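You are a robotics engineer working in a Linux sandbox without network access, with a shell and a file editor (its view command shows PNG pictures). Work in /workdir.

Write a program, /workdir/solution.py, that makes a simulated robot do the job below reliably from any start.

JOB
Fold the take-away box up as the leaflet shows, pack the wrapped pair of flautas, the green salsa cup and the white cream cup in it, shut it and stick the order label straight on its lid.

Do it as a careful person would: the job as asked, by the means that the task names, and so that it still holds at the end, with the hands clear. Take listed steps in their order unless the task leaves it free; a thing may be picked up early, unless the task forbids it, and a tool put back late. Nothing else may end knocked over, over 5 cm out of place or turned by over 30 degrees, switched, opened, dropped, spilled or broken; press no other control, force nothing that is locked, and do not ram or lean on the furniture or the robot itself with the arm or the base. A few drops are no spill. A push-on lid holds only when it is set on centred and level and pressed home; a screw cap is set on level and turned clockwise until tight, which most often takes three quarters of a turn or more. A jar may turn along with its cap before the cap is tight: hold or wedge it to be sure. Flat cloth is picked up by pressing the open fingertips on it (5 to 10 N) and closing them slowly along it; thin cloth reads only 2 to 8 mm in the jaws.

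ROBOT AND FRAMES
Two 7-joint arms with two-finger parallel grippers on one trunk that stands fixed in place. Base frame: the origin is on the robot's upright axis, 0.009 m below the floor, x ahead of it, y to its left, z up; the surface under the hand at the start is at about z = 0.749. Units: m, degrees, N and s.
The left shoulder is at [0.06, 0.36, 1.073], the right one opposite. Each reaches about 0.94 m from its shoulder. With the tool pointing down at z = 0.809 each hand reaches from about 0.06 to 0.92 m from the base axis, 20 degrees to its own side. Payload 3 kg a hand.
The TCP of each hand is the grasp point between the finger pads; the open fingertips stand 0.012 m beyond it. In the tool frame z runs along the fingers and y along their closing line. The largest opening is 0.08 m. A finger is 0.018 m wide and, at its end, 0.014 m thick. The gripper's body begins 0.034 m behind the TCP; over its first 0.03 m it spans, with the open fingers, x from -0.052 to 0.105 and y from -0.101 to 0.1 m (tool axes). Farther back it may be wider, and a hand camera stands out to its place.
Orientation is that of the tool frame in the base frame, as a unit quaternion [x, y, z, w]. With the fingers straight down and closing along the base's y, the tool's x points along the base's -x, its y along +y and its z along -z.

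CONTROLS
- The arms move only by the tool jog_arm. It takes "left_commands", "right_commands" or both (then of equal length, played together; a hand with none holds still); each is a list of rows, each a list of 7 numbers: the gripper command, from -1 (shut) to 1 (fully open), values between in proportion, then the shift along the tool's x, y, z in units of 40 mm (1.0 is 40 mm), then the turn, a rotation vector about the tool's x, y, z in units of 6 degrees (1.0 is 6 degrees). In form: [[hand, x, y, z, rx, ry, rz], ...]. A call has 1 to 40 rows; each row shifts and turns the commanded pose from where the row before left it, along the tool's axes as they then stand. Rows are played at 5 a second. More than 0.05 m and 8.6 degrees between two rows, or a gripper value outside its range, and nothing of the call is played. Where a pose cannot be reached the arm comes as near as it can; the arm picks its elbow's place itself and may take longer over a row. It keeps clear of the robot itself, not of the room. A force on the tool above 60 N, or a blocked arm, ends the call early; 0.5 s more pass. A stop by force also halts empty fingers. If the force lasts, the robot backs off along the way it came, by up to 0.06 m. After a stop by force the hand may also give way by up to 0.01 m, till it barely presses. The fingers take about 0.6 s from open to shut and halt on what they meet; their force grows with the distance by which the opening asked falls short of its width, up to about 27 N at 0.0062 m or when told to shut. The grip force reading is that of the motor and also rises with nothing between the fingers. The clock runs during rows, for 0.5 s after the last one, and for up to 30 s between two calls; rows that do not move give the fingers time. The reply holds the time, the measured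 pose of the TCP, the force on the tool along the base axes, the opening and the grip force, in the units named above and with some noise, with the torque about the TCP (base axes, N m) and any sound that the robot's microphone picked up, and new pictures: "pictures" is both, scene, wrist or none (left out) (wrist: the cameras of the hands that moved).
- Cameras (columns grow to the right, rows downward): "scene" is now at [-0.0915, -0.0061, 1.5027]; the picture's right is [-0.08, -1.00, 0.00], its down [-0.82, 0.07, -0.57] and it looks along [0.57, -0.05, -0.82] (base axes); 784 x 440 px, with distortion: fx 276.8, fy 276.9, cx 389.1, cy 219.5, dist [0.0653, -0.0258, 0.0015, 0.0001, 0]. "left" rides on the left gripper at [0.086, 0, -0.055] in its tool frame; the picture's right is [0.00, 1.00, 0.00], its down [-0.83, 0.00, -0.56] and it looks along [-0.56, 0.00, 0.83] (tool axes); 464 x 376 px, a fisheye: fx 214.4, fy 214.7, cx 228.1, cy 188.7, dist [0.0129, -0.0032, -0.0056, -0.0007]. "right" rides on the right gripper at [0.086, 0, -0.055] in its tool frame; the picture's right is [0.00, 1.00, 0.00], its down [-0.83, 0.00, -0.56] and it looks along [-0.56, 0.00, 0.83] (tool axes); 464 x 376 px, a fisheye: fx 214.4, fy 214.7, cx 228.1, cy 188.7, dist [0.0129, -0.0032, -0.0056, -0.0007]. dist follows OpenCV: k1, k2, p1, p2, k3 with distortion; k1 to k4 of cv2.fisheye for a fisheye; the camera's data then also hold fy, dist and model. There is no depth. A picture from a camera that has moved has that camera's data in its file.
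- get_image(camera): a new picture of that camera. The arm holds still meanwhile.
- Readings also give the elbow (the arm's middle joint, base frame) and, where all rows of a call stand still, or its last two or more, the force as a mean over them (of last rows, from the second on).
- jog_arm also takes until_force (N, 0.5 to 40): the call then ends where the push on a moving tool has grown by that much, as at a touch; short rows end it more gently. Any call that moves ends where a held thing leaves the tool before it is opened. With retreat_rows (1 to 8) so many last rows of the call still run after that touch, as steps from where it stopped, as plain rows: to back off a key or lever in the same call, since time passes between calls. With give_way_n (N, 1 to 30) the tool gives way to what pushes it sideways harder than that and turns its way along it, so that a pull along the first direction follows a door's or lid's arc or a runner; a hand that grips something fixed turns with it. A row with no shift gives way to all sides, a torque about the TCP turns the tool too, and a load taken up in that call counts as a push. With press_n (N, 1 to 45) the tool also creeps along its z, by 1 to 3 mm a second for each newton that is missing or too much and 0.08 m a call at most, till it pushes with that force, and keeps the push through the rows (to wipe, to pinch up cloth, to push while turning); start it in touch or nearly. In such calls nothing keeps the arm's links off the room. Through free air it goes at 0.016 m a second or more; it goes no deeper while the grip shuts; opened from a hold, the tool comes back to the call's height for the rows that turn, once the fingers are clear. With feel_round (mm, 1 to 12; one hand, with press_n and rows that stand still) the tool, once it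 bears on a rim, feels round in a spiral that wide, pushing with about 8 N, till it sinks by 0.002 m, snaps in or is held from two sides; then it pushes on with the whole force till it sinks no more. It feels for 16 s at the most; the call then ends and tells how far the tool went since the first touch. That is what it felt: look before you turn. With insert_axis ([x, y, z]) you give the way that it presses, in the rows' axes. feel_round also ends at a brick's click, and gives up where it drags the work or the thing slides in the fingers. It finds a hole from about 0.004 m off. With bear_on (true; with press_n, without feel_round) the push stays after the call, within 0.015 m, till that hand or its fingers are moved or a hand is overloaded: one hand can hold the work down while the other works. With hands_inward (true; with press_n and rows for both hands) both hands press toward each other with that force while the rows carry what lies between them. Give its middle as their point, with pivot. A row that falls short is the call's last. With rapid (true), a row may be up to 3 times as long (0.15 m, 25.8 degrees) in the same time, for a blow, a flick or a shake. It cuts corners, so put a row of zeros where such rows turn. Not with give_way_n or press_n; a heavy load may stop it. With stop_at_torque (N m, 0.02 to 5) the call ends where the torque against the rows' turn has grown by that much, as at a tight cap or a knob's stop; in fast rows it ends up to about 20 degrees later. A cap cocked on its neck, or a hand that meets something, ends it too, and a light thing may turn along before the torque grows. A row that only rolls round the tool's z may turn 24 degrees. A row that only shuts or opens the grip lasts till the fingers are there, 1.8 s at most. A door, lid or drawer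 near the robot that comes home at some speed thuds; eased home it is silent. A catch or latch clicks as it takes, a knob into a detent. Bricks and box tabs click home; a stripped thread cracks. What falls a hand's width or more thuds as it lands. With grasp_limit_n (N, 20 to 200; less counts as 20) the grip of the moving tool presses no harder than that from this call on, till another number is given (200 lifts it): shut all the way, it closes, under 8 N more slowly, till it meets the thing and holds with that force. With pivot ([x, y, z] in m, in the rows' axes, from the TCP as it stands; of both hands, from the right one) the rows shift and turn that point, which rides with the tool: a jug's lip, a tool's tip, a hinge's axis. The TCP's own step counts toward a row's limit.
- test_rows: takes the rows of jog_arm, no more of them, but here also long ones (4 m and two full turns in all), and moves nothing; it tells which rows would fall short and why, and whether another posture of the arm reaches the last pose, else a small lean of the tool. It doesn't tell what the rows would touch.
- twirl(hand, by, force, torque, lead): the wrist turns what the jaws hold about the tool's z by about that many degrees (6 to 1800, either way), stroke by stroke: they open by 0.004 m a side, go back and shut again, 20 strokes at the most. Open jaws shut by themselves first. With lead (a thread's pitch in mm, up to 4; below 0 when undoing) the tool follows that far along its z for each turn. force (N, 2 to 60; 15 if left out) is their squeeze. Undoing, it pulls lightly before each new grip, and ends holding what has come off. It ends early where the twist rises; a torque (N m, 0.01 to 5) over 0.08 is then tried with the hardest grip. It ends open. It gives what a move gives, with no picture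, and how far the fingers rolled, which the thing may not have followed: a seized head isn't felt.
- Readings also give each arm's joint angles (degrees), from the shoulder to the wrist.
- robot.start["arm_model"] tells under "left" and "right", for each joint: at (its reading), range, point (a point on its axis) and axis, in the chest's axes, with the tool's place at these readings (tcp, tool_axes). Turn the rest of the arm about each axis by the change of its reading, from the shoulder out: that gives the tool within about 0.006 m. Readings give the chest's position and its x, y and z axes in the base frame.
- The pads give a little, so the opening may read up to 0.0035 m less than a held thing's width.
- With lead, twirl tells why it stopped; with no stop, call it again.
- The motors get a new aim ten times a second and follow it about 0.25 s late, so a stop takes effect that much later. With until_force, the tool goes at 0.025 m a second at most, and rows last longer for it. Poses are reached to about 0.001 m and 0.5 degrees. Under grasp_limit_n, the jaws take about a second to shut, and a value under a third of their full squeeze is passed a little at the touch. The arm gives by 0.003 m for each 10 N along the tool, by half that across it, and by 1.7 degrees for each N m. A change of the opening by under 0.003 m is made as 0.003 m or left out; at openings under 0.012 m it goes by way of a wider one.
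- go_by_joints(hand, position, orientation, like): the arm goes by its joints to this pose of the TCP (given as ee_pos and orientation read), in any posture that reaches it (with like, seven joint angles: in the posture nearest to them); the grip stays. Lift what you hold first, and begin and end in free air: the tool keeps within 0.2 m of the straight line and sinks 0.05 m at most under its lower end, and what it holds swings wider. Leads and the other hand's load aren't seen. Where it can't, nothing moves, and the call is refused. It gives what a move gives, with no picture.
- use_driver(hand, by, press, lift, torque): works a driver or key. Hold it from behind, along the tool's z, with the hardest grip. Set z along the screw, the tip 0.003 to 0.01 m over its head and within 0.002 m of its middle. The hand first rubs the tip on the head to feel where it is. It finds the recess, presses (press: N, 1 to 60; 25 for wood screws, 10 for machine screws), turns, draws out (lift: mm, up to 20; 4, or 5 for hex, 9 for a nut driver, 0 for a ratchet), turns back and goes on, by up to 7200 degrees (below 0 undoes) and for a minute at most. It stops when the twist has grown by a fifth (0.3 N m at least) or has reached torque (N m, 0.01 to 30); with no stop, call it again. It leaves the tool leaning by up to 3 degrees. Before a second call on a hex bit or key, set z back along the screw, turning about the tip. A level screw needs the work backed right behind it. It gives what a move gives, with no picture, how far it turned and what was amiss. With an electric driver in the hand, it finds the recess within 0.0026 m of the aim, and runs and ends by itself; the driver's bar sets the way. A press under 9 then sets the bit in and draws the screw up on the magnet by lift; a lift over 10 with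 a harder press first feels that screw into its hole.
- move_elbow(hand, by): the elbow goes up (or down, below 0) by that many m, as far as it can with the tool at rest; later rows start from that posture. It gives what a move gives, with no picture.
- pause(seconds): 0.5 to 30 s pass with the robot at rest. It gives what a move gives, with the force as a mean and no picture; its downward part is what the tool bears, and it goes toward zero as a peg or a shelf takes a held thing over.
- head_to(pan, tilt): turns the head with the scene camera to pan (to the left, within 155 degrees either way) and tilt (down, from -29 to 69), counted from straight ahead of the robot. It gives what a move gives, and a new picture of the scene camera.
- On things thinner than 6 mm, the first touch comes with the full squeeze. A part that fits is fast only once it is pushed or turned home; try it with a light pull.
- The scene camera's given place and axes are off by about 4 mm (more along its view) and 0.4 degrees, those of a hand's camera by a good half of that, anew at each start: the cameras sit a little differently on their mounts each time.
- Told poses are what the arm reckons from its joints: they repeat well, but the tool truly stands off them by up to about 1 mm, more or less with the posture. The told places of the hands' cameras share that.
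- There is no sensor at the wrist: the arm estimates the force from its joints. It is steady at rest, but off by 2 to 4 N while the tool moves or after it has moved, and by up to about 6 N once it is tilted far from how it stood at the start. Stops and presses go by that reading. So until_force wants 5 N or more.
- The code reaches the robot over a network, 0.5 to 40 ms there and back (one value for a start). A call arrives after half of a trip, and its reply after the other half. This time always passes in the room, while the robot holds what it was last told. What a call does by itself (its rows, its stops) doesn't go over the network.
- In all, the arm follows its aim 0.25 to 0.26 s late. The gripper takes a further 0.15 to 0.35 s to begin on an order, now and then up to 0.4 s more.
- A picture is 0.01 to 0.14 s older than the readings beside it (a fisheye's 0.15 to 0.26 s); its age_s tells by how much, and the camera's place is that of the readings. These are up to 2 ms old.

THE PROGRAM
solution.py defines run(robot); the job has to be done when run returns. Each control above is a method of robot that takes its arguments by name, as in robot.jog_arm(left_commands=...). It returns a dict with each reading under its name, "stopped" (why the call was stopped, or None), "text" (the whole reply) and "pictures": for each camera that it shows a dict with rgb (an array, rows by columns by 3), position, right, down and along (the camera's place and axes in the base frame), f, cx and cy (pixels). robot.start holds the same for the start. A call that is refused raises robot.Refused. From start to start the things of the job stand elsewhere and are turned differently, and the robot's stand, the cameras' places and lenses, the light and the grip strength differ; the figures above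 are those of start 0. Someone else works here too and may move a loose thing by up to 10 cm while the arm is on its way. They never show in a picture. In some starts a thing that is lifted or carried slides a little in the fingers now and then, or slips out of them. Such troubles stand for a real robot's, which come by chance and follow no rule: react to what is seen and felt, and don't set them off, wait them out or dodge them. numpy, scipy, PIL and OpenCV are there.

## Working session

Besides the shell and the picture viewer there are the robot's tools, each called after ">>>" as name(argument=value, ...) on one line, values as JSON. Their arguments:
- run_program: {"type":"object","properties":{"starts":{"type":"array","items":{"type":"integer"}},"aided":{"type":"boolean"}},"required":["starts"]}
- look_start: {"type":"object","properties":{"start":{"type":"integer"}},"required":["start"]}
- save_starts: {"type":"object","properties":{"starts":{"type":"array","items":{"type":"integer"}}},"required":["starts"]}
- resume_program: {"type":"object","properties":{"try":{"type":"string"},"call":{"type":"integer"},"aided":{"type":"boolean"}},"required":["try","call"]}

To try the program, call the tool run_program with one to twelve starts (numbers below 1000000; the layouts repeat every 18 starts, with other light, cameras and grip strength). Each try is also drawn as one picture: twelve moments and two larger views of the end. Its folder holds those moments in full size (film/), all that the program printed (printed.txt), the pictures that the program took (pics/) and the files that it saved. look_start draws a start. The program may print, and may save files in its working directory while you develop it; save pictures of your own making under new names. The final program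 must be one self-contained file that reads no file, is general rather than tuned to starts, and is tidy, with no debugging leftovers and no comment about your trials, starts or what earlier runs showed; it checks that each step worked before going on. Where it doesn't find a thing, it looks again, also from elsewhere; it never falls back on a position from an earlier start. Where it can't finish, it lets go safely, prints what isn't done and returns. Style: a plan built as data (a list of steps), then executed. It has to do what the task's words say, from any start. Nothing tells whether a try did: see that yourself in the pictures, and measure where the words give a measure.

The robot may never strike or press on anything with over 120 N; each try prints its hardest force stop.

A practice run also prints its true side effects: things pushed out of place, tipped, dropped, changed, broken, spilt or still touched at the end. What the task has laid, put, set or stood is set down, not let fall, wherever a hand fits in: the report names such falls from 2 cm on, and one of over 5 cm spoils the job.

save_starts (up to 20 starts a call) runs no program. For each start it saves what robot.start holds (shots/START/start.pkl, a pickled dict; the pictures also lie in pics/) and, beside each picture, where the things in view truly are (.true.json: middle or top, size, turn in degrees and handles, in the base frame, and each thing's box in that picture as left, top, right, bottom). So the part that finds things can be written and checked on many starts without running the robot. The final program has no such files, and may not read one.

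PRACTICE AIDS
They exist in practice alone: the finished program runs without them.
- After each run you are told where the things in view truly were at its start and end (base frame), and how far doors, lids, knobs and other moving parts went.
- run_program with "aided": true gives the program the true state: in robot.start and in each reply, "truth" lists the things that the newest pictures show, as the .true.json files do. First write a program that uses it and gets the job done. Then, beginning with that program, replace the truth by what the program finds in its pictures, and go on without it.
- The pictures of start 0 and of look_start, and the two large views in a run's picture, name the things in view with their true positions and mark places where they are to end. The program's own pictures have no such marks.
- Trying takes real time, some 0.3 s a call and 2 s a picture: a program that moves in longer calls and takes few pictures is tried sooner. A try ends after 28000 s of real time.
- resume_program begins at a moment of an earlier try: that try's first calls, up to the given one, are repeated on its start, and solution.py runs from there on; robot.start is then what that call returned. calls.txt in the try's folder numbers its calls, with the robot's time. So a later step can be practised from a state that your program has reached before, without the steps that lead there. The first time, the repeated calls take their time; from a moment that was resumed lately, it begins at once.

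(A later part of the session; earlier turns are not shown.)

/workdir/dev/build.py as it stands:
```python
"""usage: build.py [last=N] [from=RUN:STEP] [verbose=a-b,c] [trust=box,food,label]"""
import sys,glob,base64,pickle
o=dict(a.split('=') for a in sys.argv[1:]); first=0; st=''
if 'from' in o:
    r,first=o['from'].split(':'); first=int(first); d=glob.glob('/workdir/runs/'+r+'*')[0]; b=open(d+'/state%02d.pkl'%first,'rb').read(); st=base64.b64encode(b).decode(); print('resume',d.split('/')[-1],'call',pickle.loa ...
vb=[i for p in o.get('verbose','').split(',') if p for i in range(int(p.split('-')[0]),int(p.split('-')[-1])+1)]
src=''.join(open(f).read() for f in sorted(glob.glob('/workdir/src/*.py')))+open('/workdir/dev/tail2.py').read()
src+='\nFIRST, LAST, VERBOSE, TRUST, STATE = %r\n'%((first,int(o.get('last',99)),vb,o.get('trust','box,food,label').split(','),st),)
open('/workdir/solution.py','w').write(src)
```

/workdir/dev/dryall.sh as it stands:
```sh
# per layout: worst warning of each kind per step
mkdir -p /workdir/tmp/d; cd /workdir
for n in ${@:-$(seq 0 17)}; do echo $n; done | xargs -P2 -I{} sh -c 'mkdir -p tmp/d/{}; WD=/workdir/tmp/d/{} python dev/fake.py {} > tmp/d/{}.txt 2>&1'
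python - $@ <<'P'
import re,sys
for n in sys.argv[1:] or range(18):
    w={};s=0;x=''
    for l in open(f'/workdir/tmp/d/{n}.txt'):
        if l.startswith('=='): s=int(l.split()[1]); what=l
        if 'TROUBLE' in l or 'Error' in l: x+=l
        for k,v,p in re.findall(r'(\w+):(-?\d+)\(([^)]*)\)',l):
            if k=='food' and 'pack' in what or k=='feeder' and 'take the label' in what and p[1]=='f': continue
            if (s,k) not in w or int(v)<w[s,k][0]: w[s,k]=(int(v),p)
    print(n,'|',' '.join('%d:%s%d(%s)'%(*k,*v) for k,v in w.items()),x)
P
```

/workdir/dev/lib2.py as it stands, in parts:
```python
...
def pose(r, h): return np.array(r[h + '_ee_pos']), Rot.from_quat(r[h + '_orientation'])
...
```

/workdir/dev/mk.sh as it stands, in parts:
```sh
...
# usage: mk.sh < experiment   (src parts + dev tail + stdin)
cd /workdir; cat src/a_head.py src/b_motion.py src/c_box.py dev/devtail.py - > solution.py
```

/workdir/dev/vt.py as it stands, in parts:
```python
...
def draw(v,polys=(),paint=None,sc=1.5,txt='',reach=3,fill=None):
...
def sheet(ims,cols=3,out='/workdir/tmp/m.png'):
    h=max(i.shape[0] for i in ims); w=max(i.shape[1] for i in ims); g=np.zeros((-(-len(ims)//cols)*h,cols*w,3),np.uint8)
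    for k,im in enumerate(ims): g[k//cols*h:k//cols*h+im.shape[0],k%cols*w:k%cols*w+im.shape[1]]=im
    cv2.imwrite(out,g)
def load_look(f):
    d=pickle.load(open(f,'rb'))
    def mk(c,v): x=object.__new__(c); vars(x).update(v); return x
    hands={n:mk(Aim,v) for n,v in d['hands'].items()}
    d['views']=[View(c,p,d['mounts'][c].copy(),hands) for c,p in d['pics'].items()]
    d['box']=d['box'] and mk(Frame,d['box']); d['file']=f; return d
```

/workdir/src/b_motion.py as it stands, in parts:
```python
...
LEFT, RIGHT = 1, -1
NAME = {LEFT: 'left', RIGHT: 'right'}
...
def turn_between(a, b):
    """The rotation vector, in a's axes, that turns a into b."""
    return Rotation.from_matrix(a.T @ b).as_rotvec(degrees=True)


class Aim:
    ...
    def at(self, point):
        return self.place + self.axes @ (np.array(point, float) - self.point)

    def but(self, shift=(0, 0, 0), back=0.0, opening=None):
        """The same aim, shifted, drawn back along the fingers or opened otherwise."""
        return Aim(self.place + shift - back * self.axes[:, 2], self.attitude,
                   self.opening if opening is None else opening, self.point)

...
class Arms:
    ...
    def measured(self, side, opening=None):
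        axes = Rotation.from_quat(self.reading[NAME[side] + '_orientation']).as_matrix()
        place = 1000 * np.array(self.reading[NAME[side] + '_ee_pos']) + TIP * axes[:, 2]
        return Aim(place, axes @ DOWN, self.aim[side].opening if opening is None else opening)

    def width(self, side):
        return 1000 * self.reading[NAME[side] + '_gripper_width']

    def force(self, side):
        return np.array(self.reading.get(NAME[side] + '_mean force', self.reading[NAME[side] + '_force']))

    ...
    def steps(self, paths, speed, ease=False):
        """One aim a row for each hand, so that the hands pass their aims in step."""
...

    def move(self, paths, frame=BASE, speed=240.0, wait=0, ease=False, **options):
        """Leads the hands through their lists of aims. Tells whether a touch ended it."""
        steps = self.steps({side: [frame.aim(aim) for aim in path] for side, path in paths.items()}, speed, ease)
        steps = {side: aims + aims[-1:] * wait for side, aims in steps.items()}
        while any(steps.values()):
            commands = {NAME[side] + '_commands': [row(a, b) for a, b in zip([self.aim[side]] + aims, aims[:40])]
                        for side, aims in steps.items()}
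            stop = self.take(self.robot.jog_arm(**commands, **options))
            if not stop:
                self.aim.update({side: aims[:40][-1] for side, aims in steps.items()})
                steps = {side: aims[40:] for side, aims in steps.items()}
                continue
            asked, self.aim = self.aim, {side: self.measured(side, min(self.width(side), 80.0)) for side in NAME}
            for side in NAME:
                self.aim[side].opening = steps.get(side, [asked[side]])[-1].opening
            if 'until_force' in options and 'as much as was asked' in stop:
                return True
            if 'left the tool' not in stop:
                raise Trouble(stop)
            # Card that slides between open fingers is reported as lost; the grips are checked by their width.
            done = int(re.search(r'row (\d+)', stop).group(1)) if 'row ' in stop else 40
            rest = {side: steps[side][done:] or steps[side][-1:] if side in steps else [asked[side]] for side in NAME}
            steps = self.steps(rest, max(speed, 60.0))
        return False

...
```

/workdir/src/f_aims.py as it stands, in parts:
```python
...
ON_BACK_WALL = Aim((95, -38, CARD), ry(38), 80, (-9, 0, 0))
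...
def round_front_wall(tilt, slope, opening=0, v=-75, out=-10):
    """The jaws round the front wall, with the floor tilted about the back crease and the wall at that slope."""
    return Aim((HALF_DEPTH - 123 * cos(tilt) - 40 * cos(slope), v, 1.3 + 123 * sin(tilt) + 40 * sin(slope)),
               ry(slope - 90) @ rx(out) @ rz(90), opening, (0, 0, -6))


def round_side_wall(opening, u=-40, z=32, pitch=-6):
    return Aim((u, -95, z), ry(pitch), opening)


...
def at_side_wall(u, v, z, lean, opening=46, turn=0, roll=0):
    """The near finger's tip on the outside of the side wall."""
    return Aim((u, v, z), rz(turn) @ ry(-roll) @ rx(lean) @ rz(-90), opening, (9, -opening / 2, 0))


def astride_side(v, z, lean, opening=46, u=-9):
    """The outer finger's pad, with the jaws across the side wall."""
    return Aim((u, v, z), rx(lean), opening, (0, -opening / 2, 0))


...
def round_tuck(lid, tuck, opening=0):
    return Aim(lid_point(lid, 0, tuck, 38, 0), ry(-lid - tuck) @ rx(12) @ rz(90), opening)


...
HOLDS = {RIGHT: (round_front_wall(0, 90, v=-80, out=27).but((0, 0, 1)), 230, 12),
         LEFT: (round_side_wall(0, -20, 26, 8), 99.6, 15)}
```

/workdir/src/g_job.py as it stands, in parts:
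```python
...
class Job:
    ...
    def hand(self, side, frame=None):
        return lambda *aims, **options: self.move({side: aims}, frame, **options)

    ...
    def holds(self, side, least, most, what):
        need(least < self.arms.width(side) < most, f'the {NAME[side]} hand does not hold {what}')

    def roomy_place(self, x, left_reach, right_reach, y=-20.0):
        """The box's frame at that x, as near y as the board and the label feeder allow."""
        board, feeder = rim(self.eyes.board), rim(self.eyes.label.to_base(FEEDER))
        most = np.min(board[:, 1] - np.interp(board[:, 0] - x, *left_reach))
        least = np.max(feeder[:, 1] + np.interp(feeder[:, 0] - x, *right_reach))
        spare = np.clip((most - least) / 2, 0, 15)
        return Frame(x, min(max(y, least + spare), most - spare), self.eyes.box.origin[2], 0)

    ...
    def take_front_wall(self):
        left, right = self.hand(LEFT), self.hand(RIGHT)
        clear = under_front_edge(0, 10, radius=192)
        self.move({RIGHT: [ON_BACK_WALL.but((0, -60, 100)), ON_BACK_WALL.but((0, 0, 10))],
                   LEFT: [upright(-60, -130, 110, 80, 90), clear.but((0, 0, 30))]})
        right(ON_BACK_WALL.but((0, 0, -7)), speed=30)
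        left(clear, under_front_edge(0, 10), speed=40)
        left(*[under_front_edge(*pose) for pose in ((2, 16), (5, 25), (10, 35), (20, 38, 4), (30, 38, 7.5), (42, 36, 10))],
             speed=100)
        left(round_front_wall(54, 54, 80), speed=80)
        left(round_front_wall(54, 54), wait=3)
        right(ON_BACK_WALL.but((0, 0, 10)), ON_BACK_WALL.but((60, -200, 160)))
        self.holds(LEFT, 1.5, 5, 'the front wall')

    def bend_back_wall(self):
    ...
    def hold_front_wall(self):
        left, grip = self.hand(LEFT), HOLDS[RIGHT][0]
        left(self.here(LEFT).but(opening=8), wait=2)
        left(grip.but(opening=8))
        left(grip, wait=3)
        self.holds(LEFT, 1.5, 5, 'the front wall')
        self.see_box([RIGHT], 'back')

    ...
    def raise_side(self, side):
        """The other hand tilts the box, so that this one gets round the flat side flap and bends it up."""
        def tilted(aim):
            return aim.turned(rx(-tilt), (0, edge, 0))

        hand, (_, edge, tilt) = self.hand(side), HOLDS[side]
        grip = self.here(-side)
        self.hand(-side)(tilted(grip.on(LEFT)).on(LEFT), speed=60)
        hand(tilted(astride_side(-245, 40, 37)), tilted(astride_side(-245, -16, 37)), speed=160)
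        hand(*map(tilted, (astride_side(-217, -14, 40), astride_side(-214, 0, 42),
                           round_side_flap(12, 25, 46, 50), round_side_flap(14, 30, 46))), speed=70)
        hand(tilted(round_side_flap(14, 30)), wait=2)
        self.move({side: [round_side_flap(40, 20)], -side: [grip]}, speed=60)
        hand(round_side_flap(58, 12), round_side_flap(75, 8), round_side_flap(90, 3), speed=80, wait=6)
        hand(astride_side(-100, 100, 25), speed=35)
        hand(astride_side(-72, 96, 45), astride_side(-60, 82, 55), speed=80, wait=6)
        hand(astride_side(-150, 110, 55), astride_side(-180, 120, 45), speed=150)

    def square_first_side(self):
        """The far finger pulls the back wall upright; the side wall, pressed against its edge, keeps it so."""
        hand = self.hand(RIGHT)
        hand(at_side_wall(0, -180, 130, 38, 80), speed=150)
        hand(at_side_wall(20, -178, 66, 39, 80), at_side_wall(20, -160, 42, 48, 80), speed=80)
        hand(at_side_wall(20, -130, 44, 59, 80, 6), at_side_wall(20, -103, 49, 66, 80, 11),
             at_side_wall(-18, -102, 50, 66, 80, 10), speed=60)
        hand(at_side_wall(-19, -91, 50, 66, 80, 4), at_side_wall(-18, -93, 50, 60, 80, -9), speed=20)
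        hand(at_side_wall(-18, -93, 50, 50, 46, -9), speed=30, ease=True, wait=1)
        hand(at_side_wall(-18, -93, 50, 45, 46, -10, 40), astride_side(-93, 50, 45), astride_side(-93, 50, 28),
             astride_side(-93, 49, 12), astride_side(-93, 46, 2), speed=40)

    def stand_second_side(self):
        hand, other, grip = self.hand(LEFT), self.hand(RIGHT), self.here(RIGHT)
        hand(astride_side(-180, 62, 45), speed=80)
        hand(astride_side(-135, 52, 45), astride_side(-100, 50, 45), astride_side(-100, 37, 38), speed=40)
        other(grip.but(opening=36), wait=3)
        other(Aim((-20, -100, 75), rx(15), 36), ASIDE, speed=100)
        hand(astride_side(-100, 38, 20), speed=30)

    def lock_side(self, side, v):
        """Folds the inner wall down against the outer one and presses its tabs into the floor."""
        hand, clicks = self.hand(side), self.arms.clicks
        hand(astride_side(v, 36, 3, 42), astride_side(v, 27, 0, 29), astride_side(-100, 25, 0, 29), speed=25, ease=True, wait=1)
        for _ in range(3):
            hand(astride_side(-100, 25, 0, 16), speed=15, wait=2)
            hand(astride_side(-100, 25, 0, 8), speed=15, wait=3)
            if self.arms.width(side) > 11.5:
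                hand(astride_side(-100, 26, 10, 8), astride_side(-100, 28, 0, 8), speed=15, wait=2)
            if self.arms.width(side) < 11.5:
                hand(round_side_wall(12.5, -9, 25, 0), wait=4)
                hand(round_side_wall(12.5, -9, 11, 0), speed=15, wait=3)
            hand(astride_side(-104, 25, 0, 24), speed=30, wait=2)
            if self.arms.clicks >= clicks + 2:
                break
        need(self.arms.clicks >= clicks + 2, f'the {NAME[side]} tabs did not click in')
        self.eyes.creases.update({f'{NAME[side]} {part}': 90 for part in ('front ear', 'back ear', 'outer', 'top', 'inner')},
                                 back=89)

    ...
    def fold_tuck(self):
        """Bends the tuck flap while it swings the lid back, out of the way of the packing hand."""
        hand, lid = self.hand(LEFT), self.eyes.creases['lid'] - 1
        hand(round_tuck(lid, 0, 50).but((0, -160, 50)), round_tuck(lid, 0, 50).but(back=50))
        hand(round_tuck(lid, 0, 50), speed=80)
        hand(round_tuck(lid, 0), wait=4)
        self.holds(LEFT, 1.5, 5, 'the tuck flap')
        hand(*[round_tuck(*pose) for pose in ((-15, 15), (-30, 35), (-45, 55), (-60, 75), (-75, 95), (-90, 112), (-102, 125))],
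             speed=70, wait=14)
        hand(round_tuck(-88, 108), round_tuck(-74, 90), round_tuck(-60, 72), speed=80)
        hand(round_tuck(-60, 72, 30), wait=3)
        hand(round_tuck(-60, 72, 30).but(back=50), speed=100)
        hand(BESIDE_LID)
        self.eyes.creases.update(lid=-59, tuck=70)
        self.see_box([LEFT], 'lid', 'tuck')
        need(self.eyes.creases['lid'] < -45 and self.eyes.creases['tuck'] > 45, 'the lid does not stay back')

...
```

```bash
cd /workdir
python - <<'E'
s=open('src/g_job.py').read()
s=s.replace('''    def roomy_place(''','''    def pinch(self, side, aim, what):
        """Grips a single card. The jaws first set it straight, since a plain shut halts on slanted card."""
        self.hand(side)(aim.but(opening=4), wait=4)
        self.hand(side)(aim.but(opening=0), wait=2)
        self.holds(side, 1.5, 5, what)

    def roomy_place(''')
s=s.replace('''        left(round_front_wall(54, 54), wait=3)
        right(ON_BACK_WALL.but((0, 0, 10)), ON_BACK_WALL.but((60, -200, 160)))
        self.holds(LEFT, 1.5, 5, 'the front wall')
''','''        self.pinch(LEFT, round_front_wall(54, 54), 'the front wall')
        right(ON_BACK_WALL.but((0, 0, 10)), ON_BACK_WALL.but((60, -200, 160)))
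''')
s=s.replace('''        left(grip, wait=3)
        self.holds(LEFT, 1.5, 5, 'the front wall')
''','''        self.pinch(LEFT, grip, 'the front wall')
''')
s=s.replace('''        hand(round_tuck(lid, 0), wait=4)
        self.holds(LEFT, 1.5, 5, 'the tuck flap')
''','''        self.pinch(LEFT, round_tuck(lid, 0), 'the tuck flap')
''')
s=s.replace('''            hand(astride_side(-100, 25, 0, 8), speed=15, wait=3)
            if self.arms.width(side) > 11.5:
                hand(astride_side(-100, 26, 10, 8), astride_side(-100, 28, 0, 8), speed=15, wait=2)
            if self.arms.width(side) < 11.5:
                hand(round_side_wall(12.5, -9, 25, 0), wait=4)
                hand(round_side_wall(12.5, -9, 11, 0), speed=15, wait=3)
''','''            hand(astride_side(-100, 25, 0, 9.5), speed=15, wait=4)
            if self.arms.width(side) > 11.5:
                hand(astride_side(-100, 26, 10, 9.5), astride_side(-100, 28, 0, 9.5), speed=15, wait=2)
            if self.arms.width(side) < 11.5:
                hand(astride_side(-100, 11.5, 0, 9.5), speed=15, wait=3)
''')
s=s.replace('''        hand(astride_side(-150, 110, 55), astride_side(-180, 120, 45), speed=150)
''','')
s=s.replace('''        hand(at_side_wall(0, -180, 130, 38, 80), speed=150)
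''','''        hand(astride_side(-150, 110, 55), astride_side(-175, 130, 45), at_side_wall(0, -180, 130, 38, 80), speed=150)
''')
s=s.replace('''        hand(astride_side(-180, 62, 45), speed=80)
        hand(astride_side(-135, 52, 45), astride_side(-100, 50, 45), astride_side(-100, 37, 38), speed=40)
''','''        hand(astride_side(-62, 84, 55, 20), speed=40, ease=True, wait=1)
        hand(astride_side(-88, 88, 52, 20), astride_side(-108, 72, 48, 20), speed=40)
        hand(astride_side(-103, 50, 45), speed=30, ease=True, wait=1)
        hand(astride_side(-100, 37, 38), speed=30)
''')
open('src/g_job.py','w').write(s)
s=open('src/f_aims.py').read()
s=s.replace("round_side_wall(0, -20, 26, 8)","round_side_wall(0, -32, 27, 0)")
open('src/f_aims.py','w').write(s)
s=open('src/b_motion.py').read()
s=s.replace('''                self.aim.update({side: aims[:40][-1] for side, aims in steps.items()})
                steps''','''                for side, aims in steps.items():
                    self.arrive(side, aims[:40])
                steps''')
s=s.replace('''    def move(self, paths''','''    def arrive(self, side, aims):
        """Notes the commanded pose. Rows are relative, so it is taken from the readings where it may have strayed."""
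        aim, now = aims[-1], self.measured(side, aims[-1].opening)
        way, miss = (np.linalg.norm(now.place - other.at((0, 0, 0))) for other in (self.aim[side], aim))
        fell_short = re.search(NAME[side] + ' hand out of reach', self.reading['text'])
        free = np.linalg.norm(self.force(side)) < 6
        strayed = miss > 1.2 or np.linalg.norm(turn_between(aim.axes, now.axes)) > 0.8
        self.aim[side] = now if strayed and (free and way > 80 or fell_short and (free or miss > 8)) else aim

    def move(self, paths''')
open('src/b_motion.py','w').write(s)
E
python dev/build.py; dev/dryall.sh 1 2 13 14
cat > tmp/bd.py <<'E'
exec(open('/workdir/dev/vt.py').read())
ims=[]
for f in sorted(glob.glob('/workdir/runs/067*/look000.pkl')):
    d=load_look(f); ims+=[draw(v,sc=.85,fill='pink' if v.camera=='left' else None) for v in d['views']]
sheet(ims,4)
E
python tmp/bd.py
```

```text
1 | 6:feeder12(rbody) 
2 | 7:feeder-4(rw7) 33:table-8(rbody) 
13 | 7:feeder10(rw7) 7:joint1(r5) 7:IK-8() 33:table-7(rbody) 
14 | 7:feeder6(rw7) 
```

View /workdir/tmp/m.png

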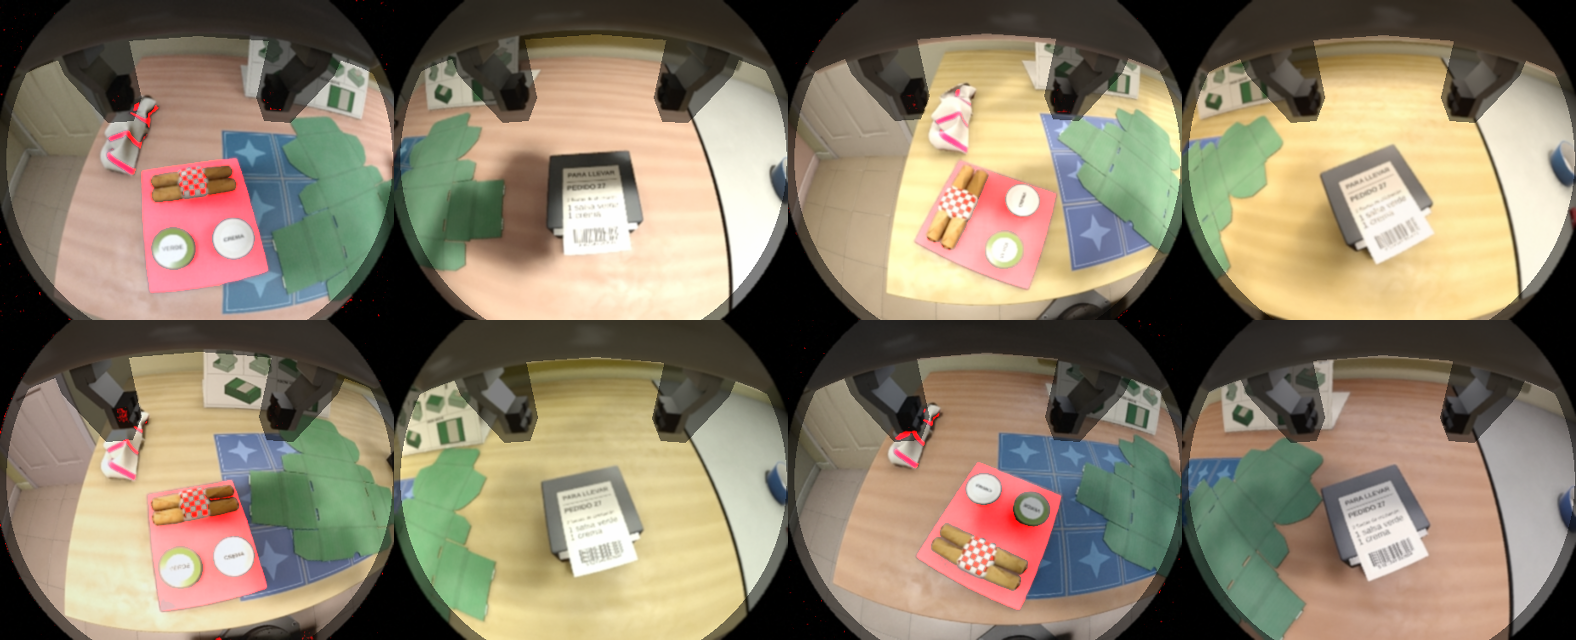

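```bash
cd /workdir && wc -l src/*.py
```

```text
   12 src/a_head.py
  224 src/b_motion.py
   52 src/c_box.py
  221 src/d_sight.py
  133 src/e_find.py
  124 src/f_aims.py
  456 src/g_job.py
   41 src/h_plan.py
 1263 total
```

```bash
cd /workdir && cat src/a_head.py src/b_motion.py src/c_box.py
```

```text
"""Folds the take-away box, packs it, shuts it and labels it.

Lengths are in mm and angles in degrees. The box frame has its origin on the table
under the middle of the box's floor, u (x) toward the lid, v (y) to the left, z up.
"""
import re

import cv2
import numpy as np
from scipy import ndimage, optimize
from scipy.spatial.transform import Rotation


# ---------------------------------------------------------------- poses and motion

LEFT, RIGHT = 1, -1
NAME = {LEFT: 'left', RIGHT: 'right'}
SHOULDER = {LEFT: np.array([60.0, 360.0]), RIGHT: np.array([60.0, -360.0])}
TIP = 12.0
DOWN = np.diag([-1.0, 1.0, -1.0])
MIRROR = np.diag([1.0, -1.0, 1.0])


class Trouble(Exception):
    """A step did not go as planned."""


def sin(angle):
    return np.sin(np.radians(angle))


def cos(angle):
    return np.cos(np.radians(angle))


def wrap(angle, period=360.0):
    return (angle + period / 2) % period - period / 2


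def rx(a):
    return np.array([[1, 0, 0], [0, cos(a), -sin(a)], [0, sin(a), cos(a)]])


def ry(a):
    return np.array([[cos(a), 0, sin(a)], [0, 1, 0], [-sin(a), 0, cos(a)]])


def rz(a):
    return np.array([[cos(a), -sin(a), 0], [sin(a), cos(a), 0], [0, 0, 1]])


def turn_between(a, b):
    """The rotation vector, in a's axes, that turns a into b."""
    return Rotation.from_matrix(a.T @ b).as_rotvec(degrees=True)


class Aim:
    """A place for a point of the hand, with the hand's attitude and opening.

    The attitude is the turn from the upright hand that has its camera toward -x.
    The point is given in tool axes from the middle between the fingertips.
    """

    def __init__(self, place, attitude, opening=0.0, point=(0, 0, 0)):
        self.place = np.array(place, float)
        self.attitude = attitude
        self.opening = opening
        self.point = np.array(point, float)

    @property
    def axes(self):
        return self.attitude @ DOWN

    def at(self, point):
        return self.place + self.axes @ (np.array(point, float) - self.point)

    def but(self, shift=(0, 0, 0), back=0.0, opening=None):
        """The same aim, shifted, drawn back along the fingers or opened otherwise."""
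        return Aim(self.place + shift - back * self.axes[:, 2], self.attitude,
                   self.opening if opening is None else opening, self.point)

    def turned(self, turn, about):
        return Aim(turn @ (self.place - about) + about, turn @ self.attitude, self.opening, self.point)

    def on(self, side):
        """This aim, written for the right side, on the given side."""
        if side == RIGHT:
            return self
        return Aim(MIRROR @ self.place, MIRROR @ self.attitude @ MIRROR, self.opening, MIRROR @ self.point)


class Frame:
    """An upright frame on the table."""

    def __init__(self, x, y, z, yaw):
        self.origin = np.array([x, y, z], float)
        self.yaw = float(yaw)

    def to_base(self, points):
        return np.asarray(points, float) @ rz(self.yaw).T + self.origin

    def from_base(self, points):
        return (np.asarray(points, float) - self.origin) @ rz(self.yaw)

    def gap(self, other):
        """How far a point 60 mm from the origin may move on the way to the other frame."""
        return np.linalg.norm(self.origin - other.origin) + 60 * abs(sin(self.yaw - other.yaw))

    def aim(self, aim):
        return Aim(self.to_base(aim.place), rz(self.yaw) @ aim.attitude, aim.opening, aim.point)


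BASE = Frame(0, 0, 0, 0)


def lean_and_yaw(attitude, side):
    """Splits an attitude into a lean and a yaw within the wrist's range on that side."""
    up = attitude[:, 2]
    axis = np.array([-up[1], up[0], 0.0])
    lean = axis * np.arctan2(np.hypot(*up[:2]), up[2]) / max(np.hypot(*up[:2]), 1e-9)
    rest = Rotation.from_rotvec(-lean).as_matrix() @ attitude
    return lean, wrap(np.degrees(np.arctan2(rest[1, 0], rest[0, 0])) + 45 * side) - 45 * side


def row(start, end):
    """The jog row that leads from one aim to the next."""
    shift = (end.at((0, 0, -TIP)) - start.at((0, 0, -TIP))) @ start.axes
    return [end.opening / 40 - 1, *(shift / 40), *(turn_between(start.axes, end.axes) / 6)]


def between(side, start, end, count, ease=False):
    """So many evenly spaced aims from start to end. With ease the opening changes evenly too."""
    (lean0, yaw0), (lean1, yaw1) = lean_and_yaw(start.attitude, side), lean_and_yaw(end.attitude, side)
    origin, opening = start.at(end.point), start.opening if ease else end.opening
    return [Aim(origin + share * (end.place - origin),
                Rotation.from_rotvec(lean0 + share * (lean1 - lean0)).as_matrix() @ rz(yaw0 + share * (yaw1 - yaw0)),
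                opening + share * (end.opening - opening), end.point) for share in np.arange(1, count + 1) / count]


def row_count(side, start, end, speed, ease):
    way = max(np.linalg.norm(end.place - start.at(end.point)), ease * abs(end.opening - start.opening))
    count = max(1, int(np.ceil(way / (speed / 5))))
    while True:
        aims = [start] + between(side, start, end, count)
        rows = np.array([row(a, b) for a, b in zip(aims, aims[1:])])
        if np.linalg.norm(rows[:, 1:4], axis=1).max() < 1.15 and np.linalg.norm(rows[:, 4:], axis=1).max() < 1.35:
            return count
        count += 1


class Arms:
    """Plays lists of aims as rows, and keeps the commanded poses and the last readings."""

    def __init__(self, robot):
        self.robot = robot
        self.reading = robot.start
        self.clicks = 0
        self.aim = {side: self.measured(side, min(self.width(side), 80.0)) for side in NAME}

    def measured(self, side, opening=None):
        axes = Rotation.from_quat(self.reading[NAME[side] + '_orientation']).as_matrix()
        place = 1000 * np.array(self.reading[NAME[side] + '_ee_pos']) + TIP * axes[:, 2]
        return Aim(place, axes @ DOWN, self.aim[side].opening if opening is None else opening)

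    def width(self, side):
        return 1000 * self.reading[NAME[side] + '_gripper_width']

    def force(self, side):
        return np.array(self.reading.get(NAME[side] + '_mean force', self.reading[NAME[side] + '_force']))

    def take(self, reply):
        """Keeps a reply's readings and tells why its call was stopped, if it was."""
        self.reading = reply
        self.clicks += sum(line.count('click') for line in reply['text'].splitlines() if line.startswith('heard'))
        return reply['stopped']

    def rest(self, seconds):
        self.take(self.robot.pause(seconds=seconds))

    def steps(self, paths, speed, ease=False):
        """One aim a row for each hand, so that the hands pass their aims in step."""
        paths = {side: [self.aim[side]] + path for side, path in paths.items()}
        steps = {side: [] for side in paths}
        for i in range(max(map(len, paths.values())) - 1):
            legs = {side: (path[min(i, len(path) - 1)], path[min(i + 1, len(path) - 1)]) for side, path in paths.items()}
            count = max(row_count(side, *leg, speed, ease) for side, leg in legs.items())
            for side, leg in legs.items():
                steps[side] += between(side, *leg, count, ease)
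        if ease:  # the fingers lag behind the arm, so they get their orders a row early
            steps = {side: [a.but(opening=b.opening) for a, b in zip(aims, aims[1:] + aims[-1:])]
                     for side, aims in steps.items()}
        return steps

    def arrive(self, side, aims):
        """Notes the commanded pose. Rows are relative, so it is taken from the readings where it may have strayed."""
        aim, now = aims[-1], self.measured(side, aims[-1].opening)
        way, miss = (np.linalg.norm(now.place - other.at((0, 0, 0))) for other in (self.aim[side], aim))
        fell_short = re.search(NAME[side] + ' hand out of reach', self.reading['text'])
        free = np.linalg.norm(self.force(side)) < 6
        strayed = miss > 1.2 or np.linalg.norm(turn_between(aim.axes, now.axes)) > 0.8
        self.aim[side] = now if strayed and (free and way > 80 or fell_short and (free or miss > 8)) else aim

    def move(self, paths, frame=BASE, speed=240.0, wait=0, ease=False, **options):
        """Leads the hands through their lists of aims. Tells whether a touch ended it."""
        steps = self.steps({side: [frame.aim(aim) for aim in path] for side, path in paths.items()}, speed, ease)
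        steps = {side: aims + aims[-1:] * wait for side, aims in steps.items()}
        while any(steps.values()):
            commands = {NAME[side] + '_commands': [row(a, b) for a, b in zip([self.aim[side]] + aims, aims[:40])]
                        for side, aims in steps.items()}
            stop = self.take(self.robot.jog_arm(**commands, **options))
            if not stop:
                for side, aims in steps.items():
                    self.arrive(side, aims[:40])
                steps = {side: aims[40:] for side, aims in steps.items()}
                continue
            asked, self.aim = self.aim, {side: self.measured(side, min(self.width(side), 80.0)) for side in NAME}
            for side in NAME:
                self.aim[side].opening = steps.get(side, [asked[side]])[-1].opening
            if 'until_force' in options and 'as much as was asked' in stop:
                return True
            if 'left the tool' not in stop:
                raise Trouble(stop)
            # Card that slides between open fingers is reported as lost; the grips are checked by their width.
            done = int(re.search(r'row (\d+)', stop).group(1)) if 'row ' in stop else 40
            rest = {side: steps[side][done:] or steps[side][-1:] if side in steps else [asked[side]] for side in NAME}
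            steps = self.steps(rest, max(speed, 60.0))
        return False

    def settle_arm(self, side, aim, like):
        """Takes the hand to an aim by the arm's joints, into a posture like the given one."""
        stop = self.take(self.robot.go_by_joints(
            hand=NAME[side], position=(aim.at((0, 0, -TIP)) / 1000).tolist(),
            orientation=Rotation.from_matrix(aim.axes).as_quat().tolist(), like=like))
        self.aim[side] = self.measured(side)
        if stop:
            raise Trouble(stop)

# ---------------------------------------------------------------- the box's cut

CARD = 2.6
HALF_DEPTH, HALF_WIDTH, WALL = 61.5, 98.3, 63.0


def cut_pattern():
    """The panels of the flat blank: name -> (parent, point on the crease, crease axis, outline)."""
    def both_sides(half):
        return half + [(u, -v) for u, v in reversed(half)]

    def both_ends(half):
        return half + [(-u, v) for u, v in reversed(half)]

    panels = {
        'floor': (None, None, None, both_sides([(-61.5, 98.3), (61.5, 98.3)])),
        'front': ('floor', (-61.5, 0), (0, 1), both_sides([(-114.5, 3), (-118, 8), (-124.5, 10), (-124.5, 95), (-61.5, 95)])),
        'back': ('floor', (61.5, 0), (0, -1), both_sides([(61.5, 95), (124.5, 95)])),
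        'lid': ('back', (124.5, 0), (0, -1), both_sides([(124.5, 87), (244, 87)])),
        'tuck': ('lid', (244, 0), (0, -1), both_sides([(244, 81), (284, 81), (294, 76), (300, 65)])),
    }
    ear = [(63.5, 95), (63.5, 150), (105, 150), (119, 127), (121, 95)]
    wing = [(127.5, 87), (131, 100), (137, 110), (147, 120), (160, 130), (177, 140), (218, 140), (237, 87)]
    for side, name in NAME.items():
        for panel, parent, crease, outline in (
                ('front ear', 'front', 95, [(-u, v) for u, v in ear]),
                ('back ear', 'back', 95, ear),
                ('wing', 'lid', 87, wing),
                ('outer', 'floor', 98.3, both_ends([(61.5, 98.3), (61.5, 161.3)])),
                ('top', name + ' outer', 161.3, both_ends([(58, 161.3), (58, 168)])),
                ('inner', name + ' top', 168, both_ends([(58, 168), (55.5, 227.5)]))):
            panels[f'{name} {panel}'] = (parent, (0, side * crease), (side, 0), [(u, side * v) for u, v in outline])
    return panels


PANELS = cut_pattern()


def folded(angles, skin=0.0):
    """The panels' outlines in the box frame, so far off the card's middle, with the creases bent by these angles."""
    placed, outlines = {}, []
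    for name, (parent, crease, axis, outline) in PANELS.items():
        turn, shift = np.eye(3), np.array([0, 0, CARD / 2])
        if parent:
            bend = ry(axis[1] * angles.get(name, 0)) if axis[1] else rx(axis[0] * angles.get(name, 0))
            turn, shift = placed[parent]
            turn, shift = turn @ bend, shift + turn @ (np.eye(3) - bend) @ (*crease, 0)
        placed[name] = turn, shift
        outlines.append(np.array(outline, float) @ turn[:, :2].T + shift + skin * turn[:, 2])
    return outlines
```

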